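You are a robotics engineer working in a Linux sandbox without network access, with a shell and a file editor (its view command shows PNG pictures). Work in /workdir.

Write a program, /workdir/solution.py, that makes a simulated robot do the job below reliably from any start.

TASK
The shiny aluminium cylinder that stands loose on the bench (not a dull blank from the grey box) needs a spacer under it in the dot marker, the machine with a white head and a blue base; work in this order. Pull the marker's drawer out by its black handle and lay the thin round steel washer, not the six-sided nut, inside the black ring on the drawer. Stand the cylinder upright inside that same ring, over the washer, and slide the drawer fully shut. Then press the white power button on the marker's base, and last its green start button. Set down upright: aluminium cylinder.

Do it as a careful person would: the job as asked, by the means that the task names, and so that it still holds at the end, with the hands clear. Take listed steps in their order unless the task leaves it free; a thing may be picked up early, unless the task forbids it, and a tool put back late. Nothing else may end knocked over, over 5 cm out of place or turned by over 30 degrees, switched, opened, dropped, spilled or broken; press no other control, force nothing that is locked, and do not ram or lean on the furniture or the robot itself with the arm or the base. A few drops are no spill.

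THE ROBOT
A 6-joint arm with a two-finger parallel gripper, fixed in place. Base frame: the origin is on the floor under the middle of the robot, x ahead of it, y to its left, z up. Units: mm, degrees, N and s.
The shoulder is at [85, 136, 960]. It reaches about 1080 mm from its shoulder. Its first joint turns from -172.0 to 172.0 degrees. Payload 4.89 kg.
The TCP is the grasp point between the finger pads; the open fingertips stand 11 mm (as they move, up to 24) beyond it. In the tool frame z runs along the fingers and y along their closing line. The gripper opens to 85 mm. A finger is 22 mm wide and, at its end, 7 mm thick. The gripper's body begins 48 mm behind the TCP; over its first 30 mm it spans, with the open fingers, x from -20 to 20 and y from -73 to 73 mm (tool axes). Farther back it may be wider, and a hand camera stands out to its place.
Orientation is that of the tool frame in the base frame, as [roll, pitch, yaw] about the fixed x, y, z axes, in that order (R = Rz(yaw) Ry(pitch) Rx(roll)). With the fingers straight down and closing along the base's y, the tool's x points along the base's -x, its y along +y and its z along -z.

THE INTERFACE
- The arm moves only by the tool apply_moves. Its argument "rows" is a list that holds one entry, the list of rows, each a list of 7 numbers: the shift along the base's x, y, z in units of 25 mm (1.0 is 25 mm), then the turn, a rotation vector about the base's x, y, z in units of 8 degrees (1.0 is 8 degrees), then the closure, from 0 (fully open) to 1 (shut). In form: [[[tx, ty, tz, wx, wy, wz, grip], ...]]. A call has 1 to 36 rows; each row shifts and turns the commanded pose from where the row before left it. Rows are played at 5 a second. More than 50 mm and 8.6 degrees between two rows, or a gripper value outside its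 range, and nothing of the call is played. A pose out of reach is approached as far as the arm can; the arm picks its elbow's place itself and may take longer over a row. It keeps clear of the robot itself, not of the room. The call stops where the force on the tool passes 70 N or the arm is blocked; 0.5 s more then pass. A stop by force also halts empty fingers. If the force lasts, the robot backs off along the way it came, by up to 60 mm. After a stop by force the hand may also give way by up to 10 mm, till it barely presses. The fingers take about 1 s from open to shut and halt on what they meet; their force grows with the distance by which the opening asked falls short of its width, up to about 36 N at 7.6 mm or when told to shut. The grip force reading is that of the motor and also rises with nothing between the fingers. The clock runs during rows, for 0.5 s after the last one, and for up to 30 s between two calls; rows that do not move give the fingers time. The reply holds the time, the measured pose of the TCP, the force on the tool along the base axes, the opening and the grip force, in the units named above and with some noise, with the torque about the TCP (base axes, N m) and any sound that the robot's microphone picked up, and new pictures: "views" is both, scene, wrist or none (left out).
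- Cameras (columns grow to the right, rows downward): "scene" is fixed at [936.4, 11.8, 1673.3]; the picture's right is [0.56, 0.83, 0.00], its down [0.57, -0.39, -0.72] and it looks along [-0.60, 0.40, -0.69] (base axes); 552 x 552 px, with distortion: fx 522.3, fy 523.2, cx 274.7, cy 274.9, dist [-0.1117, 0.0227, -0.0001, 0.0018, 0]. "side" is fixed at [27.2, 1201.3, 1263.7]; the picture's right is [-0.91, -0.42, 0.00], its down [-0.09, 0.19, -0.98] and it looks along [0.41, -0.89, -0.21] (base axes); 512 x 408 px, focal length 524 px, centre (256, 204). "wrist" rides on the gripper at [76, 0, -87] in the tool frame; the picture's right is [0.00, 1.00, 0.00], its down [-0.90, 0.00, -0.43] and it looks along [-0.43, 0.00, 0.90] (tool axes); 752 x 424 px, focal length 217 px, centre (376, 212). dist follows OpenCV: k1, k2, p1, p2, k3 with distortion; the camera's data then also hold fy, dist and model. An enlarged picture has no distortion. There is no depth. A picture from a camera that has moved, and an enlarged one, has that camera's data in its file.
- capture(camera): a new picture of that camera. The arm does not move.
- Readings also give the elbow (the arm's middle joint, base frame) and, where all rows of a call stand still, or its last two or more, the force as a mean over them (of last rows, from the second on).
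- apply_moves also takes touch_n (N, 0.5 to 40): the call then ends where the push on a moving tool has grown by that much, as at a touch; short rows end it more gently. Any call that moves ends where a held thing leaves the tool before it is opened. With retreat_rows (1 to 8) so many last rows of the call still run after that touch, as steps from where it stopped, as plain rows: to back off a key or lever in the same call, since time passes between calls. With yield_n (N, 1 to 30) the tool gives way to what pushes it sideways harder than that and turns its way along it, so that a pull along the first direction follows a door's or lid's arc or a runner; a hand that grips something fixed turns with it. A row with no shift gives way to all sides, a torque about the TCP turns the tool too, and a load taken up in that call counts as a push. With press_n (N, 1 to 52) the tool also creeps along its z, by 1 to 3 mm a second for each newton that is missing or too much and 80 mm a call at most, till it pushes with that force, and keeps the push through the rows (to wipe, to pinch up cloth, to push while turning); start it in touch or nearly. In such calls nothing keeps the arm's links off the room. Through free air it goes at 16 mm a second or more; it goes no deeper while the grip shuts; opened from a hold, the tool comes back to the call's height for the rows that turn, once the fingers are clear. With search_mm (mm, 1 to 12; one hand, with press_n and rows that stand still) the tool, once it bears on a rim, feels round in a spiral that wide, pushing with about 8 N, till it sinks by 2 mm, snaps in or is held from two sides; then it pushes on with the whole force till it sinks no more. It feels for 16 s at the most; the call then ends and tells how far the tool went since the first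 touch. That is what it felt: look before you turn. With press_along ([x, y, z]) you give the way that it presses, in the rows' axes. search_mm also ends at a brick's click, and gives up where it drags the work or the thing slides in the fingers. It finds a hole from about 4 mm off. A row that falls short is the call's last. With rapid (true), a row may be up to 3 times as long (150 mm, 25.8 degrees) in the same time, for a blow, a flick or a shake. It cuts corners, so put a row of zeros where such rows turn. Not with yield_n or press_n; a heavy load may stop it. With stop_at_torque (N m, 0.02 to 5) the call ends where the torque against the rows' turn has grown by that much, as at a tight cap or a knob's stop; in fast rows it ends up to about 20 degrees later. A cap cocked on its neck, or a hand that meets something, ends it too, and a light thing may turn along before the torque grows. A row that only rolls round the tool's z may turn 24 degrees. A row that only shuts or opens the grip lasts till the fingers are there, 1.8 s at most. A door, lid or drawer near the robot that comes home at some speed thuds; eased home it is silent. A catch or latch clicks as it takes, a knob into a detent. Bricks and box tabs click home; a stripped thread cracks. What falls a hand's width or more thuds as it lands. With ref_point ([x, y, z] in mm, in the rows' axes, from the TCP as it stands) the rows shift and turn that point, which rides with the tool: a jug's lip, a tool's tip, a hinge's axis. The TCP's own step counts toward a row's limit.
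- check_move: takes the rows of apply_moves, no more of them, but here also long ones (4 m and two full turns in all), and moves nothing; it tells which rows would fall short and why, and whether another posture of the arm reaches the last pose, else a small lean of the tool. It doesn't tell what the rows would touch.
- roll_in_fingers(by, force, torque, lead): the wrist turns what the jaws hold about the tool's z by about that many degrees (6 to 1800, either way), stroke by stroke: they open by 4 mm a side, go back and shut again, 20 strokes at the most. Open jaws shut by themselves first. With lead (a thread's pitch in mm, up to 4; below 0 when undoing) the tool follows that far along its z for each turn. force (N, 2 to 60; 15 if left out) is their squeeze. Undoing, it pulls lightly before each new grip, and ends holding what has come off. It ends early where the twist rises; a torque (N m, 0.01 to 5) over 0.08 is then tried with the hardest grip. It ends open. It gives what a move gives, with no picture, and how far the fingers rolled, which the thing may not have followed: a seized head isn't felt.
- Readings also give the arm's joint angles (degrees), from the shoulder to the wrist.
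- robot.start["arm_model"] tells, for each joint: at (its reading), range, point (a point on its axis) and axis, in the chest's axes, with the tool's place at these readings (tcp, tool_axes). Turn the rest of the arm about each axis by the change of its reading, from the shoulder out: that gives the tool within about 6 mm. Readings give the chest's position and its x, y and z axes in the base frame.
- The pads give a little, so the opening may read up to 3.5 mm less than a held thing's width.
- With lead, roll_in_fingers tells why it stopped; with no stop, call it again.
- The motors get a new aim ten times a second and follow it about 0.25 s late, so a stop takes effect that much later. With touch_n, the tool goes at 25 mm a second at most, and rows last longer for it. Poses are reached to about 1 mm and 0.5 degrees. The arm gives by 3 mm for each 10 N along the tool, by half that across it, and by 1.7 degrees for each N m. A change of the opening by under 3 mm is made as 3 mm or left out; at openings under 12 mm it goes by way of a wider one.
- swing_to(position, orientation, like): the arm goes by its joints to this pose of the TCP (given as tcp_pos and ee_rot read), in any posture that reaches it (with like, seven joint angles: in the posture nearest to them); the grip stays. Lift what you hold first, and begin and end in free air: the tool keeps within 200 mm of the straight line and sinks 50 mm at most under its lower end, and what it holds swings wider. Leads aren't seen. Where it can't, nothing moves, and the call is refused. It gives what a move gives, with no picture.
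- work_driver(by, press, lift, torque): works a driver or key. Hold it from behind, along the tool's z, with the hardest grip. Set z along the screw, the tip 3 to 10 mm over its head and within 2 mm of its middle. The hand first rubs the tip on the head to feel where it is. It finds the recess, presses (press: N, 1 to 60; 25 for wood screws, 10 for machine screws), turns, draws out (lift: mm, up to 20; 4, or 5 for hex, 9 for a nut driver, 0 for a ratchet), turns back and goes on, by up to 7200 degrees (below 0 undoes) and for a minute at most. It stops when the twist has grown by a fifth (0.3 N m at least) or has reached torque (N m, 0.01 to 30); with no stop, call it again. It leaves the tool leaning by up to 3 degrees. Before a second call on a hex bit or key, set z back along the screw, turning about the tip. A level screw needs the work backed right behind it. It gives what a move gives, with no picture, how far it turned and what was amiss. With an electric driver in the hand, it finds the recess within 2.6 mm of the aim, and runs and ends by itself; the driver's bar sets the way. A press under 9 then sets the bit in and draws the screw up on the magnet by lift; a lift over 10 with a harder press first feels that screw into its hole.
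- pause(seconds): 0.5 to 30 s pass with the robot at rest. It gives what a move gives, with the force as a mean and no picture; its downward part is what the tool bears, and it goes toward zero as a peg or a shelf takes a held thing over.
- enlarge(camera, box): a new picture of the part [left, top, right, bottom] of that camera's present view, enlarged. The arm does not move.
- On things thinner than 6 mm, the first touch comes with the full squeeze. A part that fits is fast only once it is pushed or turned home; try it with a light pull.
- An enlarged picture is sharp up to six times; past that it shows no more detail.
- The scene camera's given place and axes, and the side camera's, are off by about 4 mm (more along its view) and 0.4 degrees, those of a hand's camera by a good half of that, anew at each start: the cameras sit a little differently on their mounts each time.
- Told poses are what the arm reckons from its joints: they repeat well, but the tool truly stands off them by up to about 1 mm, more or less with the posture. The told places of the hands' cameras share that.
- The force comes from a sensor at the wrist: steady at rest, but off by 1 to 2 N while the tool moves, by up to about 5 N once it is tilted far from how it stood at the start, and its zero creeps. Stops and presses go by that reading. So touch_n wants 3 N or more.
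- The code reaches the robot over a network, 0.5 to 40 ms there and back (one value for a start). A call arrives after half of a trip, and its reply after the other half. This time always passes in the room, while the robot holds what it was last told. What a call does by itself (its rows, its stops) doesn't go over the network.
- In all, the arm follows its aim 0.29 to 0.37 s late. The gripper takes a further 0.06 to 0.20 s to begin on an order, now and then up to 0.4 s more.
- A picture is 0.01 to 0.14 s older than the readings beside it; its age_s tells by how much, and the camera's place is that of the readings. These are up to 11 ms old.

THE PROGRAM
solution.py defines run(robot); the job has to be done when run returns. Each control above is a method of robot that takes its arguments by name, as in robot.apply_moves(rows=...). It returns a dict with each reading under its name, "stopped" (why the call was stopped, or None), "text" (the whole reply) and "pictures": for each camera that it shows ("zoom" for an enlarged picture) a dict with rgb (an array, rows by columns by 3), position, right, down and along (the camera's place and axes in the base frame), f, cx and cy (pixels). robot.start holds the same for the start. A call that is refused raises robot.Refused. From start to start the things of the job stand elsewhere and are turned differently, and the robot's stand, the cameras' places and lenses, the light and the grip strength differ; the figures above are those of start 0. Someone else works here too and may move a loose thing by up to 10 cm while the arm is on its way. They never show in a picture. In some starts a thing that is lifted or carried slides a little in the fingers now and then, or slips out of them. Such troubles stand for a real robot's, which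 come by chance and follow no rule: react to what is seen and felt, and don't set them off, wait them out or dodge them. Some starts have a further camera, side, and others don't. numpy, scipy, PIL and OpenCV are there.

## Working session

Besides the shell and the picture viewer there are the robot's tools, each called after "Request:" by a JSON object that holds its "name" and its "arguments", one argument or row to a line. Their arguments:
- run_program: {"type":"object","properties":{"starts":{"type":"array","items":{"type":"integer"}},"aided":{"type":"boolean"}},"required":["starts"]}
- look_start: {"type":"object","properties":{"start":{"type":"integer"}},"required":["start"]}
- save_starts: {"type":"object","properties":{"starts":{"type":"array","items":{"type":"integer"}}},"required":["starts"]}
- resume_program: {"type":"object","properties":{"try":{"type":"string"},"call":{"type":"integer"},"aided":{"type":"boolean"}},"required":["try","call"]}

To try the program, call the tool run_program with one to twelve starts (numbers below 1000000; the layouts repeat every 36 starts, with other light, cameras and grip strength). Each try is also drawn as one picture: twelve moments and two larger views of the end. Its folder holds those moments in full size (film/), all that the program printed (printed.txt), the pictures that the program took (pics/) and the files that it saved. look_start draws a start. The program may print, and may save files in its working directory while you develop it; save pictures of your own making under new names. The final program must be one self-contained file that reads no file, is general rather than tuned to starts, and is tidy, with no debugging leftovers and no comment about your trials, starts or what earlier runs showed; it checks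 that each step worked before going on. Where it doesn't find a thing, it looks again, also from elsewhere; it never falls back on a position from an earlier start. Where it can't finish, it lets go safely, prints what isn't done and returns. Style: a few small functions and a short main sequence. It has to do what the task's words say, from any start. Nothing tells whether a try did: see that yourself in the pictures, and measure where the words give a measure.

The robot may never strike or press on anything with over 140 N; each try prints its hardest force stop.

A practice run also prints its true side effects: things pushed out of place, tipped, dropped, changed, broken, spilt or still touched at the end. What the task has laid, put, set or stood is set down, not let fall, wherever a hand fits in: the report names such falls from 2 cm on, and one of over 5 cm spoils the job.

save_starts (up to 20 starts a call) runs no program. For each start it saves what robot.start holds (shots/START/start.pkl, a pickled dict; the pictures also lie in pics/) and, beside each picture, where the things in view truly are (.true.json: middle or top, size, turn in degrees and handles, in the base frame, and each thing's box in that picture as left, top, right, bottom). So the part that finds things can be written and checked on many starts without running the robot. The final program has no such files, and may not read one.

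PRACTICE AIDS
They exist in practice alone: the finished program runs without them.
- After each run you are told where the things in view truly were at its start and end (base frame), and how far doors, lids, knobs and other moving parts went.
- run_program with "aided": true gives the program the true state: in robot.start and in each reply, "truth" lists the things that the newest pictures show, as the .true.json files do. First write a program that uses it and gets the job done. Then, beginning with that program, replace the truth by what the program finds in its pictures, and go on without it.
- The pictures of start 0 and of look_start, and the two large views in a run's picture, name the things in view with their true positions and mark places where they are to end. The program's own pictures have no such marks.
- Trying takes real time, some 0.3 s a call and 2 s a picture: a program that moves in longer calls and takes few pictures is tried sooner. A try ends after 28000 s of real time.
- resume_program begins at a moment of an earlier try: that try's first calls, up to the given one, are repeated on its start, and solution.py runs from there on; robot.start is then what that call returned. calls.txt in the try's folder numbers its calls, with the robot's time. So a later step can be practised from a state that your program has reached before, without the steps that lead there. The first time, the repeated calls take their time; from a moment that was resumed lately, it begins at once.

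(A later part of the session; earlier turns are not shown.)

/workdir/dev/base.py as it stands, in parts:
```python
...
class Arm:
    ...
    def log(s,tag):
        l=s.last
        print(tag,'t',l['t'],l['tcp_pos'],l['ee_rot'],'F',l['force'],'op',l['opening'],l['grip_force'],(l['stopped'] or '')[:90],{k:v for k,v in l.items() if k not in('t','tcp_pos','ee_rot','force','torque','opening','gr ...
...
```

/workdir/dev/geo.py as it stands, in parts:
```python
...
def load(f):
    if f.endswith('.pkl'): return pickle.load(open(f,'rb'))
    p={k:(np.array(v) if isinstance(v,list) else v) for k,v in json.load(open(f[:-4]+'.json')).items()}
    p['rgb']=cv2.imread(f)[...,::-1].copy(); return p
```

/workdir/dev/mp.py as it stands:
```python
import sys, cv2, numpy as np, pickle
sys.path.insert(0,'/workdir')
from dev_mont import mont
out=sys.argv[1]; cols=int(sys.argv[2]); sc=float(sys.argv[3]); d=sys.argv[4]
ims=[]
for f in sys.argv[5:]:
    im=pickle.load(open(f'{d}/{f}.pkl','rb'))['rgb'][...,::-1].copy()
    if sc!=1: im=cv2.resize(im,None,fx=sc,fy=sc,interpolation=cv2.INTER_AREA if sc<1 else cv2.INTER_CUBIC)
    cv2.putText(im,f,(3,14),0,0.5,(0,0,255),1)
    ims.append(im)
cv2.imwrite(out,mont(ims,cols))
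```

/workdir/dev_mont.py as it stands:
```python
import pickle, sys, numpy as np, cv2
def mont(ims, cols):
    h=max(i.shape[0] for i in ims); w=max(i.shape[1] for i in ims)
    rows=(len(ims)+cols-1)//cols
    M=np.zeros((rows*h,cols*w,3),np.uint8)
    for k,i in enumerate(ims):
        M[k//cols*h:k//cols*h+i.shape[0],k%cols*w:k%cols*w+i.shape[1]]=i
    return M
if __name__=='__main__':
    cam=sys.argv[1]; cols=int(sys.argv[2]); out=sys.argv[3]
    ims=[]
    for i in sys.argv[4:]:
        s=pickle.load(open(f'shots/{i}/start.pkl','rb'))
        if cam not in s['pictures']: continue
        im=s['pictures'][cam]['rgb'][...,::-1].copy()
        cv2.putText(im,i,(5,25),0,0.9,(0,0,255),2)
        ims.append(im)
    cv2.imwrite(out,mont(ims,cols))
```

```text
truly, at the end (base frame, mm): marker drawer middle [601.0, 629.0, 939.0], slid to 0.0 (shut 0.0, open 160.0); washer middle [584.0, 385.0, 901.0], turned 139.0 degrees; marker nest top [637.0, 665.0, 944.0], turned 45.0 degrees; turned aluminium part middle [445.0, 818.0, 934.0], turned 134.0 degrees; marker power button middle [470.0, 654.0, 935.0], slid to -0.0 (shut 0.0, open 4.0); marker start button middle [626.0, 498.0, 935.0], slid to -0.0 (shut 0.0, open 4.0)
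truly, parts that move: marker drawer slides from 0 (shut) to 160 (open) mm: 0 at the start, 0 to 0 on the way, 0 at the end; marker power button slides from 0 (shut) to 4 (open) mm: -0 at the start, -0 to -0 on the way, -0 at the end; marker start button slides from 0 (shut) to 4 (open) mm: -0 at the start, -0 to -0 on the way, -0 at the end; marking stylus slides from 0 (shut) to 24 (open) mm: -0 at the start, -0 to -0 on the way, -0 at the end; left side bench drawer slides from 0 (shut) to 425 (open) mm: 0 at the start, 0 to 0 on the way, 0 at the end; bench scale tare button slides from 0 (shut) to 2 (open) mm: -0 at the start, -0 to -0 on the way, -0 at the end
0.0, 4.0]}], 'pictures': {}}
{'stopped': None, 'text': 'every row is in reach', 'every row is in reach': '', 'truth': [{'name': 'marker drawer', 'centre': [601.0, 629.0, 939.0], 'handles': [[495.0, 523.0, 940.0]], 'moves': 'slides', 'axis': [-0.71, -0.71, 0.0], 'now': 0.0, 'shut_open': [0.0, 160.0]}, {'name': 'washer', 'centre': [584.0, 385.0, 901.0], 'size': [24.0, 24.0, 3.0], 'yaw': 139.0, 'tilt': 0, 'foot_top_z': [900.0, 903.0]}, {'name': 'marker nest', 'top': [637.0, 665.0, 944.0], 'size': [71.0, 71.0], 'yaw': 45.0}, {'name': 'turned aluminium part', 'centre': [445.0, 818.0, 934.0], 'size': [65.0, 65.0, 68.0], 'yaw': 134.0, 'tilt': 0, 'foot_top_z': [900.0, 968.0]}, {'name': 'marker power button', 'centre': [470.0, 654.0, 935.0], 'handles': [[470.0, 654.0, 939.0]], 'moves': 'slides', 'axis': [0.0, 0.0, -1.0], 'now': -0.0, 'shut_open': [0.0, 4.0]}, {'name': 'marker start button', 'centre': [626.0, 498.0, 935.0], 'handles': [[626.0, 498.0, 939.0]], 'moves': 'slides', 'axis': [0.0, 0.0, -1.0], 'now': -0.0, 'shut_open': [0.0, 4.0]}], 'pictures': {}}
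 ->[ 474.4  502.4 1200. ] t 2.6 [473.9, 502.7, 1199.6] [179.9, 0.1, -135.0] F [-0.5, -0.8, 0.8] op 85.1 0.0  {'mean force': [-0.42, 0.22, 0.21]}
 ->[ 530.9  558.9 1070. ] t 4.7 [531.0, 559.1, 1069.6] [-180.0, 0.1, -135.0] F [-0.1, -0.2, 0.0] op 85.1 0.1  {'mean force': [-0.21, 0.16, -0.19]}
 ->[ 580.4  467.  1070. ] t 8.1 [580.1, 467.2, 1070.0] [179.7, 0.0, 135.1] F [-0.6, -1.2, 0.3] op 85.1 0.1  {'mean force': [-0.45, -0.8, 0.1]}
 ->[ 439.   608.4 1070. ] t 13.8 [439.2, 607.3, 1070.3] [-179.8, -0.2, -44.8] F [0.4, -1.4, 0.1] op 85.1 0.0  {'mean force': [0.24, -0.72, 0.15]}
 ->[ 601.6  375.1 1090. ] t 17.2 [602.8, 374.4, 1090.5] [-179.9, 0.1, -134.9] F [-0.6, -0.2, -0.4] op 85.1 0.0  {'mean force': [-0.29, -0.62, -0.46]}
 ->[ 584.  385. 1000.] t 18.8 [584.8, 384.2, 1000.3] [-180.0, -0.1, -134.9] F [-0.2, -0.7, 0.3] op 85.1 0.0  {'mean force': [-0.21, -0.32, -0.07]}
 ->[ 584.  385. 1090.] t 20.1 [584.9, 384.5, 1090.8] [-179.9, 0.0, -134.9] F [0.4, -0.3, -0.7] op 85.1 0.1  {}
 ->[ 347.1  629.6 1090. ] t 22.7 [348.1, 629.0, 1090.7] [-179.9, -0.1, -134.9] F [0.2, -1.0, -0.3] op 85.1 0.1  {'mean force': [-0.28, -0.21, -0.11]}
 ->[ 395.5  768.5 1070. ] t 24.7 [396.8, 768.0, 1070.2] [-179.9, -0.1, -134.9] F [0.0, -0.4, 0.0] op 85.1 0.1  {'mean force': [-0.42, -0.26, 0.74]}
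 ->[ 423.8  796.8 1010. ] t 26.5 [423.8, 794.9, 1009.7] [-180.0, 0.1, -134.9] F [-0.2, -0.4, 0.6] op 85.1 0.1  {'mean force': [-0.24, -0.19, 0.21]}

start 19: the program ran to its end; ended at 28 s after 26 calls; force stops 0; side effects: none; picture: runs/004_start19/film.png
truly, at the start (base frame, mm): marker drawer middle [636.0, 594.0, 939.0], slid to 0.0 (shut 0.0, open 160.0); washer middle [659.0, 192.0, 901.0], turned -55.0 degrees; marker nest top [672.0, 629.0, 944.0], turned 45.0 degrees; turned aluminium part middle [343.0, 602.0, 934.0], turned 41.0 degrees; marker power button middle [506.0, 619.0, 935.0], slid to -0.0 (shut 0.0, open 4.0); marker start button middle [661.0, 463.0, 935.0], slid to -0.0 (shut 0.0, open 4.0)
truly, at the end (base frame, mm): marker drawer middle [636.0, 594.0, 939.0], slid to 0.0 (shut 0.0, open 160.0); washer middle [659.0, 192.0, 901.0], turned -55.0 degrees; marker nest top [672.0, 629.0, 944.0], turned 45.0 degrees; turned aluminium part middle [343.0, 602.0, 934.0], turned 41.0 degrees; marker power button middle [506.0, 619.0, 935.0], slid to -0.0 (shut 0.0, open 4.0); marker start button middle [661.0, 463.0, 935.0], slid to -0.0 (shut 0.0, open 4.0); marking stylus middle [672.0, 629.0, 1052.0], slid to -0.0 (shut 0.0, open 24.0); nut middle [709.0, 423.0, 904.0], turned 45.0 degrees
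truly, parts that move: marker drawer slides from 0 (shut) to 160 (open) mm: 0 at the start, 0 to 0 on the way, 0 at the end; marker power button slides from 0 (shut) to 4 (open) mm: -0 at the start, -0 to -0 on the way, -0 at the end; marker start button slides from 0 (shut) to 4 (open) mm: -0 at the start, -0 to -0 on the way, -0 at the end; marking stylus slides from 0 (shut) to 24 (open) mm: -0 at the start, -0 to -0 on the way, -0 at the end; left side bench drawer slides from 0 (shut) to 425 (open) mm: 0 at the start, 0 to 0 on the way, 0 at the end; bench scale tare button slides from 0 (shut) to 2 (open) mm: -0 at the start, -0 to -0 on the way, -0 at the end
0], 'now': -0.0, 'shut_open': [0.0, 4.0]}], 'pictures': {}}
{'stopped': None, 'text': 'every row is in reach', 'every row is in reach': '', 'truth': [{'name': 'marker drawer', 'centre': [636.0, 594.0, 939.0], 'handles': [[530.0, 488.0, 940.0]], 'moves': 'slides', 'axis': [-0.71, -0.71, 0.0], 'now': 0.0, 'shut_open': [0.0, 160.0]}, {'name': 'washer', 'centre': [659.0, 192.0, 901.0], 'size': [24.0, 24.0, 3.0], 'yaw': -55.0, 'tilt': 0, 'foot_top_z': [900.0, 903.0]}, {'name': 'marker nest', 'top': [672.0, 629.0, 944.0], 'size': [71.0, 71.0], 'yaw': 45.0}, {'name': 'turned aluminium part', 'centre': [343.0, 602.0, 934.0], 'size': [65.0, 65.0, 68.0], 'yaw': 41.0, 'tilt': 0, 'foot_top_z': [900.0, 968.0]}, {'name': 'marker power button', 'centre': [506.0, 619.0, 935.0], 'handles': [[506.0, 619.0, 939.0]], 'moves': 'slides', 'axis': [0.0, 0.0, -1.0], 'now': -0.0, 'shut_open': [0.0, 4.0]}, {'name': 'marker start button', 'centre': [661.0, 463.0, 935.0], 'handles': [[661.0, 463.0, 939.0]], 'moves': 'slides', 'axis': [0.0, 0.0, -1.0], 'now': -0.0, 'shut_open': [0.0, 4.0]}], 'pictures': {}}
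 ->[ 509.4  466.4 1200. ] t 3.5 [509.3, 466.6, 1199.8] [179.8, 0.1, -135.2] F [-0.1, 0.7, -0.2] op 85.1 0.1  {'mean force': [0.45, 0.69, 0.48]}
 ->[ 565.9  522.9 1070. ] t 5.6 [565.5, 523.2, 1070.4] [179.8, 0.1, -135.2] F [-0.3, 0.3, 0.1] op 85.1 0.1  {'mean force': [0.25, 0.66, -0.09]}
 ->[ 615.4  431.  1070. ] t 9.1 [614.8, 430.7, 1070.2] [-179.9, -0.2, 134.9] F [-0.3, 0.8, 0.1] op 85.1 0.0  {'mean force': [-0.1, 0.5, 0.1]}
 ->[ 474.   572.4 1070. ] t 14.8 [474.6, 571.4, 1070.7] [-179.9, -0.2, -45.0] F [0.1, 0.1, 0.2] op 85.1 0.0  {'mean force': [0.08, 0.22, 0.22]}
 ->[ 636.6  339.1 1090. ] t 18.2 [637.5, 338.5, 1090.8] [-180.0, 0.1, -134.9] F [-0.1, 0.7, 0.2] op 85.1 0.0  {'mean force': [0.17, 0.43, 0.18]}
 ->[ 659.  192. 1000.] t 20.3 [660.2, 191.8, 1000.9] [-179.9, 0.1, -134.9] F [-0.5, 0.7, 0.3] op 85.1 0.1  {'mean force': [0.0, 0.19, -0.05]}
 ->[ 659.  192. 1090.] t 21.6 [660.0, 191.9, 1091.0] [-179.9, 0.1, -134.9] F [-0.5, 0.4, -0.4] op 85.1 0.0  {}
 ->[ 382.1  593.6 1090. ] t 24.9 [382.6, 593.7, 1090.5] [-180.0, 0.1, -134.9] F [0.1, 0.5, -0.4] op 85.1 0.1  {'mean force': [-0.37, 1.2, 0.01]}
 ->[ 293.5  552.5 1070. ] t 26.5 [294.3, 551.6, 1070.1] [179.9, 0.1, -134.9] F [0.3, 0.5, 0.1] op 85.1 0.0  {'mean force': [-0.13, 0.18, -0.12]}
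 ->[ 321.8  580.8 1010. ] t 28.2 [322.8, 580.1, 1010.4] [179.9, 0.1, -134.9] F [-0.4, 0.1, 0.0] op 85.1 0.0  {'mean force': [0.0, 0.5, -0.11]}
```

```bash
cd /workdir; cat > dev/vis.py <<'E'
import cv2
import numpy as np
from scipy.optimize import least_squares
from scipy.signal import fftconvolve
from scipy.spatial.transform import Rotation

UP = np.array([0.0, 0.0, 1.0])
POWER, START = np.array([-125.0, 110.0, -5.0]), np.array([-125.0, -110.0, -5.0])
POWER_R, START_R = 12.0, 14.0

def project(pic, points):
    rel = np.asarray(points, float) - pic["position"]
    depth = np.maximum(rel @ pic["along"], 1e-3)
    return np.stack([pic["cx"] + pic["f"] * (rel @ pic["right"]) / depth,
                     pic["cy"] + pic["f"] * (rel @ pic["down"]) / depth], -1)

def at_height(pic, pixel, z):
    ray = pic["along"] + (pic["right"] * (pixel[0] - pic["cx"]) + pic["down"] * (pixel[1] - pic["cy"])) / pic["f"]
    return pic["position"] + ray * (z - pic["position"][2]) / ray[2]

def undistorted(pic):
    if pic.get("dist") is None:
        return pic
    lens = np.array([[pic["f"], 0, pic["cx"]], [0, pic.get("fy", pic["f"]), pic["cy"]], [0, 0, 1]])
    ideal = np.array([[pic["f"], 0, pic["cx"]], [0, pic["f"], pic["cy"]], [0, 0, 1]])
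    return dict(pic, rgb=cv2.undistort(pic["rgb"], lens, np.asarray(pic["dist"], float), None, ideal), dist=None)

def plan_view(pic, centre, half, res):
    steps = np.arange(-round(half / res), round(half / res) + 1) * res
    points = centre + np.stack([*np.meshgrid(steps, steps), np.zeros((len(steps),) * 2)], -1)
    pixels = (project(pic, points) - 0.5).astype(np.float32)
    return cv2.remap(pic["rgb"], pixels, None, cv2.INTER_CUBIC, borderMode=cv2.BORDER_REPLICATE), points

def find_circles(pic, centre, half, radii, res, blur=1.2, floor=1.0, count=1):
    view, points = plan_view(pic, centre, half + max(radii) + 4 * res, res)
    lab = cv2.GaussianBlur(cv2.cvtColor(view.astype(np.float32) / 255, cv2.COLOR_RGB2Lab), (0, 0), blur) * [1, 2, 2]
    slope = np.gradient(lab, axis=1) + 1j * np.gradient(lab, axis=0)
    field = (slope ** 2).sum(-1) / ((np.abs(slope) ** 2).sum(-1) + floor ** 2)
    reach = int(max(radii) / res) + 3
    offset = np.arange(-reach, reach + 1)[None] + 1j * np.arange(-reach, reach + 1)[:, None]
    rims = [np.exp(-0.5 * (np.abs(offset) - r / res) ** 2) for r in radii]
    kernel = sum(rim / rim.sum() for rim in rims) / len(rims) * np.exp(-2j * np.angle(offset))
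    score = fftconvolve(field, kernel, "valid").real.astype(np.float32)
    peaks = np.argwhere(score == cv2.dilate(score, np.ones((9, 9))))
    peaks = sorted((p for p in peaks if 0 < min(p) and max(p) < len(score) - 1), key=lambda p: -score[tuple(p)])
    found = []
    for row, col in peaks[:count]:
        shift = [(c - a) / (2 * (2 * b - a - c) + 1e-9) for a, b, c in (score[row, col - 1:col + 2], score[row - 1:row + 2, col])]
        found.append((float(score[row, col]), points[row + reach, col + reach] + res * np.array([*shift, 0])))
    return found

def blobs_on(mask, ground):
    count, labels, stats, centres = cv2.connectedComponentsWithStats(mask.astype(np.uint8))
    for k in range(1, count):
        left, top, width, height, area = stats[k]
        if area < 20 or area > 4000 or area < 0.5 * width * height:
            continue
        window = np.s_[max(top - 6, 0):top + height + 6, max(left - 6, 0):left + width + 6]
        gap = cv2.distanceTransform((labels[window] != k).astype(np.uint8), cv2.DIST_L2, 3)
        if ground[window][(gap > 2) & (gap < 5)].mean() > 0.4:
            yield centres[k] + 0.5, area

def find_buttons(pic):
    red, green, blue = cv2.split(cv2.GaussianBlur(pic["rgb"].astype(np.float32), (0, 0), 0.7))
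    base = (blue > 1.12 * red) & (blue > green) & (blue > 25)
    best = None
    for start_px, start_area in blobs_on((green > 1.5 * red) & (green > 1.25 * blue), base):
        x, y = start_px.astype(int)
        near = np.s_[max(y - 25, 0):y + 25, max(x - 25, 0):x + 25]
        for power_px, power_area in blobs_on(green > 1.7 * np.median(green[near][base[near]]), base):
            eye = pic["position"][2]
            drop = np.linalg.norm(POWER - START) / np.linalg.norm(at_height(pic, power_px, eye - 1) - at_height(pic, start_px, eye - 1))
            spots, misfit = [], 0
            for px, area, radius in ((power_px, power_area, POWER_R), (start_px, start_area, START_R)):
                spot, right, below = (at_height(pic, px + d, eye - drop) for d in ([0, 0], [1, 0], [0, 1]))
                misfit += abs(np.log(area * np.linalg.norm(np.cross(right - spot, below - spot)) / (1.2 * np.pi * radius ** 2)))
                spots.append(spot)
            if best is None or misfit < best[0]:
                best = misfit, spots
    return best
E
cat > dev/t2.py <<'E'
import sys; sys.path.insert(0,'dev')
from vis import *
import pickle, json, glob
for i in range(20):
    s=pickle.load(open(f'shots/{i}/start.pkl','rb'))
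    T={t['name']:t for f in glob.glob(f'shots/{i}/pics/*.true.json') for t in json.load(open(f))['things']}
    tp=np.array([T['marker power button']['handles'][0],T['marker start button']['handles'][0]])
    out=[]
    for c,p in s['pictures'].items():
        b=find_buttons(undistorted(p))
        out.append(f"{c}: "+('none' if b is None else f"{b[0]:.2f} {np.round((np.array(b[1])-tp).mean(0))}"))
    print(i,' | '.join(out))
for d in sorted(glob.glob('runs/004_*')):
    out=[]
    for n in ('over','cal0','cal1','cal2'):
        p=pickle.load(open(f'{d}/{n}.pkl','rb'))
        T.update({t['name']:t for t in p['truth']})
        tp=np.array([T['marker power button']['handles'][0],T['marker start button']['handles'][0]])
        if n=='over':
            b=find_buttons(p); out.append('none' if b is None else f"{b[0]:.2f} {np.round((np.array(b[1])-tp).mean(0))}")
        for P,r in zip(tp,(12,14)):
            (sc,q),=find_circles(p,P,12,[r],.5,blur=1.5,floor=3); out.append(f'{sc:.2f}{np.round((q-P)[:2],1)}')
    print(d[9:],' '.join(out))
E
python3 dev/t2.py; python3 dev/mp.py view/a.png 3 0.7 runs/004_start14 over cal0 cal1 cal2 right wash_hiz left cyl_hi cyl_lo
```

```text
0 scene: 0.23 [-3. -3.  9.] | wrist: 0.08 [-2. -4.  3.] | side: none
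1 scene: 0.27 [  0. -13. -10.] | wrist: 0.02 [-2. -3. -5.] | side: 1.12 [-27.  13. -20.]
2 scene: 0.11 [ 5. -3. -6.] | wrist: none | side: 0.33 [14.  4. -6.]
3 scene: 0.34 [ 5. -4. -9.] | wrist: none | side: 16.79 [ -3938.  51526. -19984.]
4 scene: 3.48 [ 366. -266.  412.] | wrist: 1.28 [-8. -0.  3.] | side: none
5 scene: 0.08 [ 6. -2. -5.] | wrist: 0.03 [-1.  1.  1.] | side: 0.28 [ 11.  -4. -13.]
6 scene: 0.26 [6. 3. 8.] | wrist: 0.08 [-3. -3. -3.] | side: 16.09 [-33497.  62135. -31176.]
7 scene: 0.22 [12. -6.  1.] | wrist: none | side: none
8 scene: 0.20 [-0.  1.  7.] | wrist: none | side: none
9 scene: 0.13 [ -1. -12.  -4.] | wrist: none | side: none
10 scene: 0.06 [-5. -9.  5.] | wrist: 0.15 [ 3.  2. -0.] | side: 0.11 [12. -9.  7.]
11 scene: 0.27 [ 2. -0.  4.] | wrist: none | side: none
12 scene: 3.28 [ 334. -268.  508.] | wrist: none | side: none
13 scene: 0.04 [-4. -4. -6.] | wrist: 0.56 [-8.  0.  0.] | side: none
14 scene: 0.26 [  4.  -4. -10.] | wrist: none | side: 0.36 [ -2. -11.   5.]
15 scene: 0.10 [ 2. -4.  5.] | wrist: 0.15 [1. 3. 3.] | side: 0.32 [  9. -10.  -9.]
16 scene: 0.35 [12. -4. 15.] | wrist: 0.51 [-4. -3.  4.] | side: 0.93 [-25.  11. -19.]
17 scene: 0.01 [ -3. -14.  11.] | wrist: 0.16 [-5.  2. -1.] | side: 0.29 [  9.  -7. -11.]
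18 scene: 0.19 [12. -6.  0.] | wrist: 0.03 [-3. -0. -2.] | side: 0.28 [ 12.   1. -13.]
19 scene: 0.04 [ -0. -15.  14.] | wrist: none | side: none
start1 0.22 [-1. -2. -5.] 0.85[-0.9 -4.2] 0.87[-3.8 -3.8] 0.84[-0.1 -4.4] 0.93[-3.9 -2.9] 0.01[  5.8 -12.2] 0.92[-4.6 -0.9] 0.89[ 1.5 -2.4] 0.01[10.  8.]
start12 0.04 [-1. -0. -1.] 0.72[-1.2 -0.8] 0.83[-1.7 -0. ] 0.80[-1.2 -0.7] 0.90[-1.4 -0.1] 0.00[ -2.5 -11.5] 0.90[-1.1  0.8] 0.85[-1.2 -1.1] 0.01[10.  11.5]
start14 0.03 [-3. -1.  1.] 0.75[-2.8 -0.3] 0.83[-2.3 -1.2] 0.80[-2.7  0.5] 0.88[-1.5 -1. ] 0.00[9.5 1.5] 0.89[0.1 2. ] 0.83[ 0.2 -2.4] 0.00[-11.4   4.1]
start15 0.27 [-2.  1.  1.] 0.71[-0.7  2.3] 0.85[-1.1  1. ] 0.81[-1.4  1.8] 0.92[-0.5 -0.3] 0.00[-12.1  11.5] 0.91[1.4 1. ] 0.82[ 0.1 -1.3] 0.00[-2.9  7.1]
start18 0.15 [-1.  1. -3.] 0.83[-1.2 -0.7] 0.86[-1.8  1.3] 0.86[-0.4 -0.6] 0.92[-1.5  1.6] 0.00[10.2 10.1] 0.92[-1.4  0.7] 0.89[-1.4  0.4] 0.00[ 3.6 -5.4]
start19 0.06 [-1. -2. -3.] 0.81[-2.1 -3.9] 0.83[-2.2 -2.3] 0.82[-1.2 -3.7] 0.88[-1.6 -1.3] 0.00[  2.1 -11.9] 0.90[-3.   1.1] 0.87[ 1.9 -1.4] 0.01[7.5 6.5]
start3 0.19 [-0.  4. -1.] 0.85[-0.8  3. ] 0.88[0.3 4.1] 0.86[-1.3  2.4] 0.93[-0.4  3.7] 0.02[ 9.8 -4.1] 0.93[2.3 1.6] 0.88[-2.9 -0.3] 0.01[  9. -12.]
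start6 0.11 [ 1. -3. -1.] 0.78[ 1.  -3.8] 0.86[ 1.4 -2.8] 0.84[ 0.6 -3.4] 0.91[ 1.4 -2.6] 0.01[7.1 7.1] 0.91[-1.3 -0.7] 0.85[ 3.2 -1.4] 0.01[-5.6 10.4]
start8 0.34 [ 4. -0. -4.] 0.85[ 3.1 -1.9] 0.89[ 2.5 -1.5] 0.84[ 2.5 -2. ] 0.93[ 0.8 -0.5] 0.01[-8.9 -8.4] 0.94[-0.5 -3.7] 0.90[-0.3  0.9] 0.01[ -4.  -11.5]
start9 0.12 [ 2.  0. -1.] 0.83[2.6 0.1] 0.86[ 1.2 -0.8] 0.86[2.7 0.1] 0.91[ 1.2 -0.6] 0.03[0.1 2.6] 0.90[ 1.5 -2.6] 0.86[0.9 0.4] 0.01[ 4.5 12.1]
```

View /workdir/view/a.png

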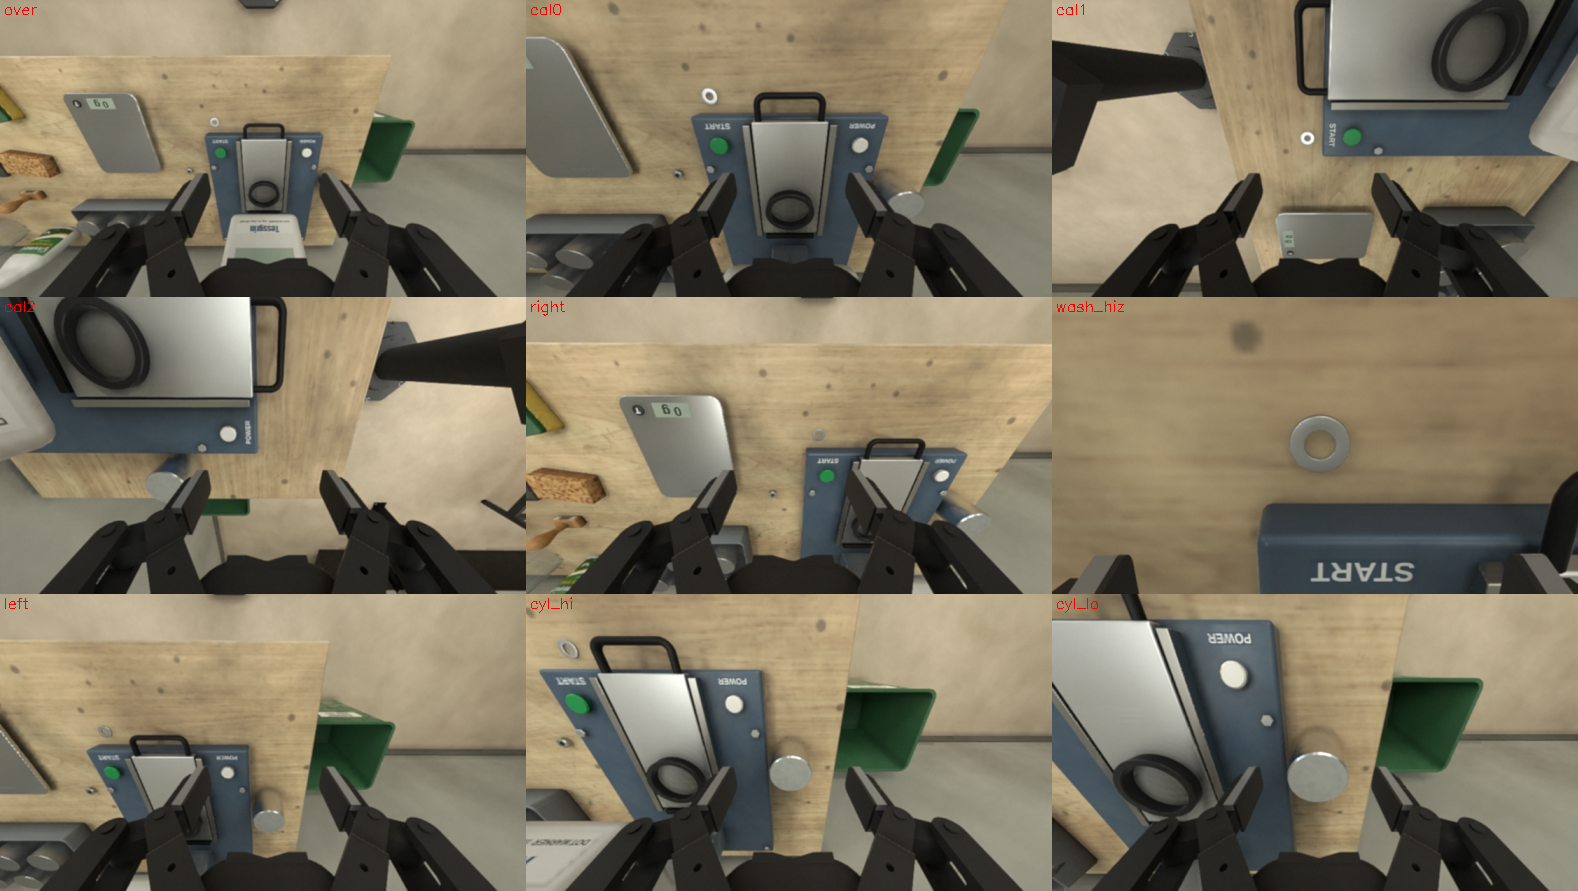

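```bash
cd /workdir; cat >> dev/vis.py <<'E'

def remounted(pic, error):
    axes = np.column_stack([pic["right"], pic["down"], pic["along"]])
    right, down, along = (axes @ Rotation.from_rotvec(error[3:], degrees=True).as_matrix()).T
    return dict(pic, position=pic["position"] + axes @ error[:3], right=right, down=down, along=along)

def turn(deg): return Rotation.from_euler("z", deg, degrees=True)

def calibrate(sightings, guess):
    def residuals(p):
        misses = [at_height(remounted(pic, p[4:]), pixel, p[2] + button[2]) - p[:3] - turn(p[3]).apply(button) for pic, pixel, button in sightings]
        return np.concatenate([np.ravel(misses) / 0.4, p[4:7] / 2.5, p[7:] / 0.25])
    fit = least_squares(residuals, np.r_[guess, np.zeros(6)])
    return fit.x, np.abs(fit.fun[:-6]).max()*.4
E
cat > dev/t3.py <<'E'
import sys; sys.path.insert(0,'dev')
from vis import *
import pickle, json, glob, time
np.set_printoptions(precision=1,suppress=True,linewidth=200)
for d in sorted(glob.glob('runs/004_*')):
    L=lambda n: pickle.load(open(f'{d}/{n}.pkl','rb'))
    T={}
    for n in ('over','right','left','cyl_hi'): T.update({t['name']:t for t in L(n)['truth']})
    _,(P,S)=find_buttons(L('over'))
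    h=np.degrees(np.arctan2(*(P-S)[1::-1]))-90; o=P-turn(h).apply(POWER)
    sights=[]
    for n in ('over','cal0','cal1','cal2'):
        p=L(n)
        for B,r in ((POWER,12),(START,14)):
            (sc,q),=find_circles(p,o+turn(h).apply(B),14,[r],.5,blur=1.5,floor=3)
            if sc>.5: sights.append((p,project(p,q),B))
    x,res=calibrate(sights,[*o,h])
    nest=np.array(T['marker nest']['top']); g=50/2**.5
    true=np.array([601.0+round((nest[0]-601)/g)*g,629.4+round((nest[1]-629)/g)*g,944])
    print(d[9:],'err',x[:3]-true,'yaw %.2f'%x[3],'cam',x[4:7],np.round(x[7:]*10),'res %.2f'%res)
    bench=x[2]-44
    w=np.array(T['washer']['centre']); c=np.array(T['turned aluminium part']['centre'])
    mid=x[:3]+turn(x[3]).apply([-150,0,0])
    out=[]
    for n,res in (('over',1),('overL',1),('right',1),('wash_hi',.6),('wash_hiz',.3)):
        p=remounted(L(n),x[4:]); t=time.time()
        f=find_circles(p,np.array([*(mid if res==1 else w)[:2],bench+2.5]),450 if res==1 else 40,[12,6.5],res,count=4)
        out.append(n+' '+' '.join(f'{s:.2f}'+('*' if np.linalg.norm((q-w)[:2])<5 else '') for s,q in f[:3])+(str((f[0][1]-w)[:2]) if res<1 else ''))
    print('   W',' | '.join(out))
    out=[]
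    for n,res in (('over',1.5),('left',1.5),('cyl_hi',.6),('cyl_lo',.5)):
        p=remounted(L(n),x[4:]); t=time.time()
        f=find_circles(p,np.array([*(mid if res>1 else c)[:2],bench+67.5]),500 if res>1 else 40,[32],res,count=4)
        out.append(n+' '+' '.join(f'{s:.2f}'+('*' if np.linalg.norm((q-c)[:2])<5 else '') for s,q in f[:3])+(str((f[0][1]-c)[:2]) if res<1 else ''))
    print('   C',' | '.join(out))
E
python3 dev/t3.py
```

```text
start1 err [-0.5 -1.1 -3.8] yaw 44.79 cam [0.8 0.8 0.4] [-1.  1. -0.] res 0.13
   W over 0.96* 0.70 0.66 | overL 0.97* 0.66 0.64 | right 0.96* 0.73 0.66 | wash_hi 0.93* 0.33 0.12[-0.6  0.1] | wash_hiz 0.94* 0.29 0.23[-0.6  0.4]
   C over 0.93* 0.75 0.56 | left 0.94* 0.76 0.55 | cyl_hi 0.89* 0.18 0.15[-0.  -1.2] | cyl_lo 0.89* 0.17 0.17[ 0.2 -1.1]
start12 err [-1.5 -0.2  0.1] yaw 45.24 cam [-0.2  0.2  0. ] [-0.  0. -1.] res 0.21
   W over 0.95* 0.68 0.66 | overL 0.97* 0.66 0.62 | right 0.96* 0.70 0.68 | wash_hi 0.93* 0.43 0.09[-0.6  0.2] | wash_hiz 0.92* 0.35 0.26[-0.5  0.5]
   C over 0.87* 0.83 0.52 | left 0.85* 0.68 0.57 | cyl_hi 0.87* 0.20 0.18[-2.  -0.1] | cyl_lo 0.88* 0.20 0.19[-1.9 -0.1]
start14 err [-0.3 -1.   2.8] yaw 45.00 cam [-1.4  1.3  0.6] [-2. -0. -1.] res 0.19
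   W over 0.91* 0.71 0.67 | overL 0.96* 0.63 0.49 | right 0.90* 0.72 0.65 | wash_hi 0.89* 0.28 0.17[-0.4 -0.8] | wash_hiz 0.91* 0.24 0.23[-0.1 -0.5]
   C over 0.77 0.60 0.52 | left 0.84* 0.69 0.53 | cyl_hi 0.88* 0.22 0.19[-0.  -1.1] | cyl_lo 0.87* 0.23 0.15[ 0.3 -0.9]
start15 err [ 0.8 -1.4  2.2] yaw 44.74 cam [-1.   1.3  0.6] [ 1. -2.  0.] res 0.18
   W over 0.94* 0.73 0.66 | overL 0.97* 0.73 0.64 | right 0.95* 0.75 0.70 | wash_hi 0.94* 0.14 0.13[ 0.8 -0.9] | wash_hiz 0.95* 0.27* 0.26*[ 1.  -0.4]
   C over 0.86* 0.82 0.51 | left 0.93* 0.60 0.56 | cyl_hi 0.91* 0.30 0.19[ 1.1 -1.4] | cyl_lo 0.91* 0.22 0.22[ 1.6 -1.5]
start18 err [-1.5  0.7 -1.4] yaw 45.21 cam [ 0.5 -1.1 -0.5] [-1. -1.  0.] res 0.11
   W over 0.97* 0.69 0.69 | overL 0.97* 0.64 0.60 | right 0.94* 0.71 0.68 | wash_hi 0.92* 0.08 0.07[-0.   0.6] | wash_hiz 0.94* 0.28 0.24[0.2 1. ]
   C over 0.76 0.62* 0.58 | left 0.81* 0.77 0.55 | cyl_hi 0.88* 0.24 0.22[-1.6  0.3] | cyl_lo 0.87* 0.20 0.18[-1.4  0.8]
start19 err [-0.1  0.2 -1.5] yaw 45.00 cam [1.2 1.  0.4] [-2. -0.  1.] res 0.21
   W over 0.94* 0.67 0.64 | overL 0.96* 0.63 0.59 | right 0.97* 0.64 0.63 | wash_hi 0.90* 0.15 0.13[0.7 0.2] | wash_hiz 0.92* 0.25 0.24[0.9 0.5]
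   C over 0.87* 0.75 0.52 | left 0.93* 0.64 0.52 | cyl_hi 0.89* 0.19 0.18[-0.2 -0.1] | cyl_lo 0.86* 0.21 0.20[-0.   0.4]
start3 err [-0.4  1.2 -0.9] yaw 45.20 cam [-1.8 -0.5 -0.2] [ 2. -0. -0.] res 0.14
   W over 0.96* 0.70 0.67 | overL 0.97* 0.67 0.62 | right 0.96* 0.70 0.63 | wash_hi 0.94* 0.42 0.12[0.4 1.1] | wash_hiz 0.94* 0.34 0.24[0.6 1.4]
   C over 0.94* 0.78 0.53 | left 0.95* 0.77 0.55 | cyl_hi 0.88* 0.19 0.17[-0.4  0.9] | cyl_lo 0.87* 0.15 0.15[-0.2  0.8]
start6 err [ 0.8 -1.3  0.5] yaw 45.13 cam [1.  1.4 0.7] [-0.  1.  1.] res 0.20
   W over 0.95* 0.68 0.66 | overL 0.96* 0.62 0.49 | right 0.97* 0.71 0.68 | wash_hi 0.92* 0.14 0.13[ 0.3 -1.2] | wash_hiz 0.93* 0.25 0.22[ 0.3 -1. ]
   C over 0.94* 0.79 0.52 | left 0.98* 0.63 0.54 | cyl_hi 0.86* 0.24 0.22[ 0.1 -0.1] | cyl_lo 0.84* 0.19 0.15[ 0.4 -0.4]
start8 err [ 0.4 -1.2 -3.1] yaw 44.93 cam [ 0.3 -1.4 -0.7] [2. 3. 0.] res 0.29
   W over 0.91* 0.73 0.67 | overL 0.95* 0.69 0.64 | right 0.95* 0.74 0.71 | wash_hi 0.93* 0.18 0.17[ 1.2 -0.5] | wash_hiz 0.94* 0.26* 0.26[ 1.3 -0.2]
   C over 0.93* 0.73 0.56 | left 0.95* 0.78 0.56 | cyl_hi 0.91* 0.20 0.19[-0.6 -0.1] | cyl_lo 0.91* 0.23 0.19[ 0.  -0.3]
start9 err [ 1.7 -1.3 -0.5] yaw 44.73 cam [-0.  -1.3 -0.6] [-0.  0.  0.] res 0.12
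   W over 0.95* 0.69 0.65 | overL 0.96* 0.57 0.51 | right 0.91* 0.68 0.62 | wash_hi 0.90* 0.36 0.28[2.2 0.1] | wash_hiz 0.92* 0.27 0.25[2.3 0.3]
   C over 0.88* 0.74 0.51 | left 0.83* 0.74 0.54 | cyl_hi 0.87* 0.27 0.18[ 1.9 -0.3] | cyl_lo 0.82* 0.19 0.13[ 2.1 -0.5]
```

```bash
cd /workdir; head -1 runs/004_start18/printed.txt | cut -c1-500; cat > dev/t4.py <<'E'
import sys; sys.path.insert(0,'dev')
from vis import *
import pickle, json, glob, time
np.set_printoptions(precision=1,suppress=True,linewidth=200)
L=lambda n,d='runs/003_start0': pickle.load(open(f'{d}/{n}.pkl','rb'))
n=np.array([601-113.1,629.4-113.1,944])
p=L('ring')
for z in (0,10,12,14):
    print(z,' '.join(f'{r}:{s:.2f}' for r in np.arange(33,47,1.) for s,q in find_circles(p,n+z*UP,8,[r],.4)))
for rr in ([35.5],[44],[35.5,44]): print(rr,[(round(s,2),q-n) for s,q in find_circles(p,n+12*UP,20,rr,.5,count=2)])
for fl in (1,.5,.3): print('washer in ring',fl,[(round(s,2),q-n) for s,q in find_circles(L('laid'),n+2.5*UP,26,[12,6.5],.5,floor=fl,count=2)],'empty',[(round(s,2),q-n) for s,q in find_circles(L('ring'),n+2.5*UP,26,[12,6.5],.5,floor=fl,count=1)])
print('nut',[(round(s,2),q) for nm in ('wash_hi','ring','wash_over') for s,q in find_circles(L(nm),np.array([628,345,902.5]),15,[12,6.5],.5)])
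p=L('cyl_lo'); c=np.array([243,621,968.])
for z in (0,-1,-2): print(z,' '.join(f'{r}:{s:.2f}' for r in np.arange(30,34.5,.5) for s,q in find_circles(p,c+z*UP,8,[r],.3)))
for nm in ('cyl_grip','cyl_over'):
    p=L(nm); t=np.array(p['tcp'])
    print(nm,' '.join(f'{z}:{s:.2f}{(q-t)[:2]}' for z in np.arange(17,27,1.) for s,q in find_circles(p,t+z*UP,12,[32],.5)))
# arm overlay
ims=[]
for d in ('runs/004_start14','runs/004_start18'):
  for cam in ('scene','side'):
    p=undistorted(L(cam,d)); t=np.array(p['tcp']); im=p['rgb'][...,::-1].copy()
    az=np.arctan2(t[1],t[0])-np.arcsin(133/np.hypot(*t[:2])); b=-np.array([np.cos(az),np.sin(az),0]); r=np.cross(UP,b)
    for P in (t+242*UP,t+242*UP+100*b,t+242*UP+100*b+70*r,t+242*UP+100*b+140*r):
        cv2.circle(im,tuple(project(p,P).astype(int).tolist()),int(48*p['f']/((P-p['position'])@p['along'])),(0,0,255),1)
    ims.append(im[:408,:512])
cv2.imwrite('view/a.png',np.vstack([np.hstack(ims[:2]),np.hstack(ims[2:])]))
E
python3 dev/t4.py
```

```text
{'stopped': None, 'text': 'would fall short: row 2 (row 2: joint 3 at its end (1 is at the shoulder); short by 821.0 mm and 0.0 degrees; no clear posture reaches the last pose from here)', 'would fall short': 'row 2 (row 2: joint 3 at its end (1 is at the shoulder); short by 821.0 mm and 0.0 degrees; no clear posture reaches the last pose from here)', 'truth': [{'name': 'marker drawer', 'centre': [601.0, 629.0, 939.0], 'handles': [[495.0, 523.0, 940.0]], 'moves': 'slides', 'axis': [-0.71, -0.71,
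0 33.0:0.58 34.0:0.65 35.0:0.70 36.0:0.73 37.0:0.57 38.0:0.44 39.0:0.69 40.0:0.56 41.0:0.56 42.0:0.42 43.0:0.37 44.0:0.39 45.0:0.51 46.0:0.49
10 33.0:0.73 34.0:0.73 35.0:0.55 36.0:0.48 37.0:0.65 38.0:0.54 39.0:0.54 40.0:0.41 41.0:0.48 42.0:0.49 43.0:0.48 44.0:0.46 45.0:0.52 46.0:0.83
12 33.0:0.79 34.0:0.65 35.0:0.49 36.0:0.65 37.0:0.55 38.0:0.57 39.0:0.45 40.0:0.44 41.0:0.52 42.0:0.51 43.0:0.50 44.0:0.44 45.0:0.71 46.0:0.83
14 33.0:0.76 34.0:0.58 35.0:0.47 36.0:0.67 37.0:0.55 38.0:0.54 39.0:0.43 40.0:0.48 41.0:0.49 42.0:0.48 43.0:0.46 44.0:0.54 45.0:0.84 46.0:0.71
[35.5] [(0.53, array([ 2. ,  0.6, 12. ])), (0.53, array([-7.6, -7.9, 12. ]))]
[44] [(0.46, array([-0.6, -2.3, 12. ])), (0.44, array([ 3.8,  0.8, 12. ]))]
[35.5, 44] [(0.45, array([ 1.7,  1.4, 12. ])), (0.39, array([-3.4, -4.9, 12. ]))]
washer in ring 1 [(0.34, array([1.5, 1. , 2.5])), (0.21, array([  2.6, -23.1,   2.5]))] empty [(0.19, array([  0.2, -23.1,   2.5]))]
washer in ring 0.5 [(0.39, array([1.5, 1. , 2.5])), (0.25, array([ -3.4, -21.9,   2.5]))] empty [(0.24, array([ -1.9, -22.1,   2.5]))]
washer in ring 0.3 [(0.41, array([1.4, 1. , 2.5])), (0.28, array([ -3.4, -21.9,   2.5]))] empty [(0.26, array([ -1.9, -22. ,   2.5]))]
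nut [(0.56, array([629.5, 347.7, 902.5])), (0.48, array([634.7, 340.8, 902.5])), (0.47, array([640.5, 335.4, 902.5]))]
0 30.0:0.39 30.5:0.42 31.0:0.50 31.5:0.73 32.0:0.82 32.5:0.82 33.0:0.89 33.5:0.83 34.0:0.63
-1 30.0:0.39 30.5:0.40 31.0:0.45 31.5:0.57 32.0:0.80 32.5:0.79 33.0:0.87 33.5:0.89 34.0:0.77
-2 30.0:0.39 30.5:0.39 31.0:0.41 31.5:0.48 32.0:0.69 32.5:0.81 33.0:0.79 33.5:0.89 34.0:0.85
cyl_grip 17.0:0.42[10.1  8.9] 18.0:0.43[8.5 7.8] 19.0:0.44[7.1 6.5] 20.0:0.51[5.2 3.1] 21.0:0.69[3.6 3.1] 22.0:0.79[2.9 2.3] 23.0:0.78[2.3 1.4] 24.0:0.67[-0.  -0.9] 25.0:0.71[-0.8 -1.8] 26.0:0.68[-1.3 -2.9]
cyl_over 17.0:0.52[10.1 10. ] 18.0:0.51[9.1 8.6] 19.0:0.53[7.6 7. ] 20.0:0.56[6.3 5.8] 21.0:0.73[4.  3.7] 22.0:0.86[3.2 2.9] 23.0:0.87[2.4 2.1] 24.0:0.74[1.6 1.3] 25.0:0.76[-0.6 -1. ] 26.0:0.70[-1.6 -1.7]
```

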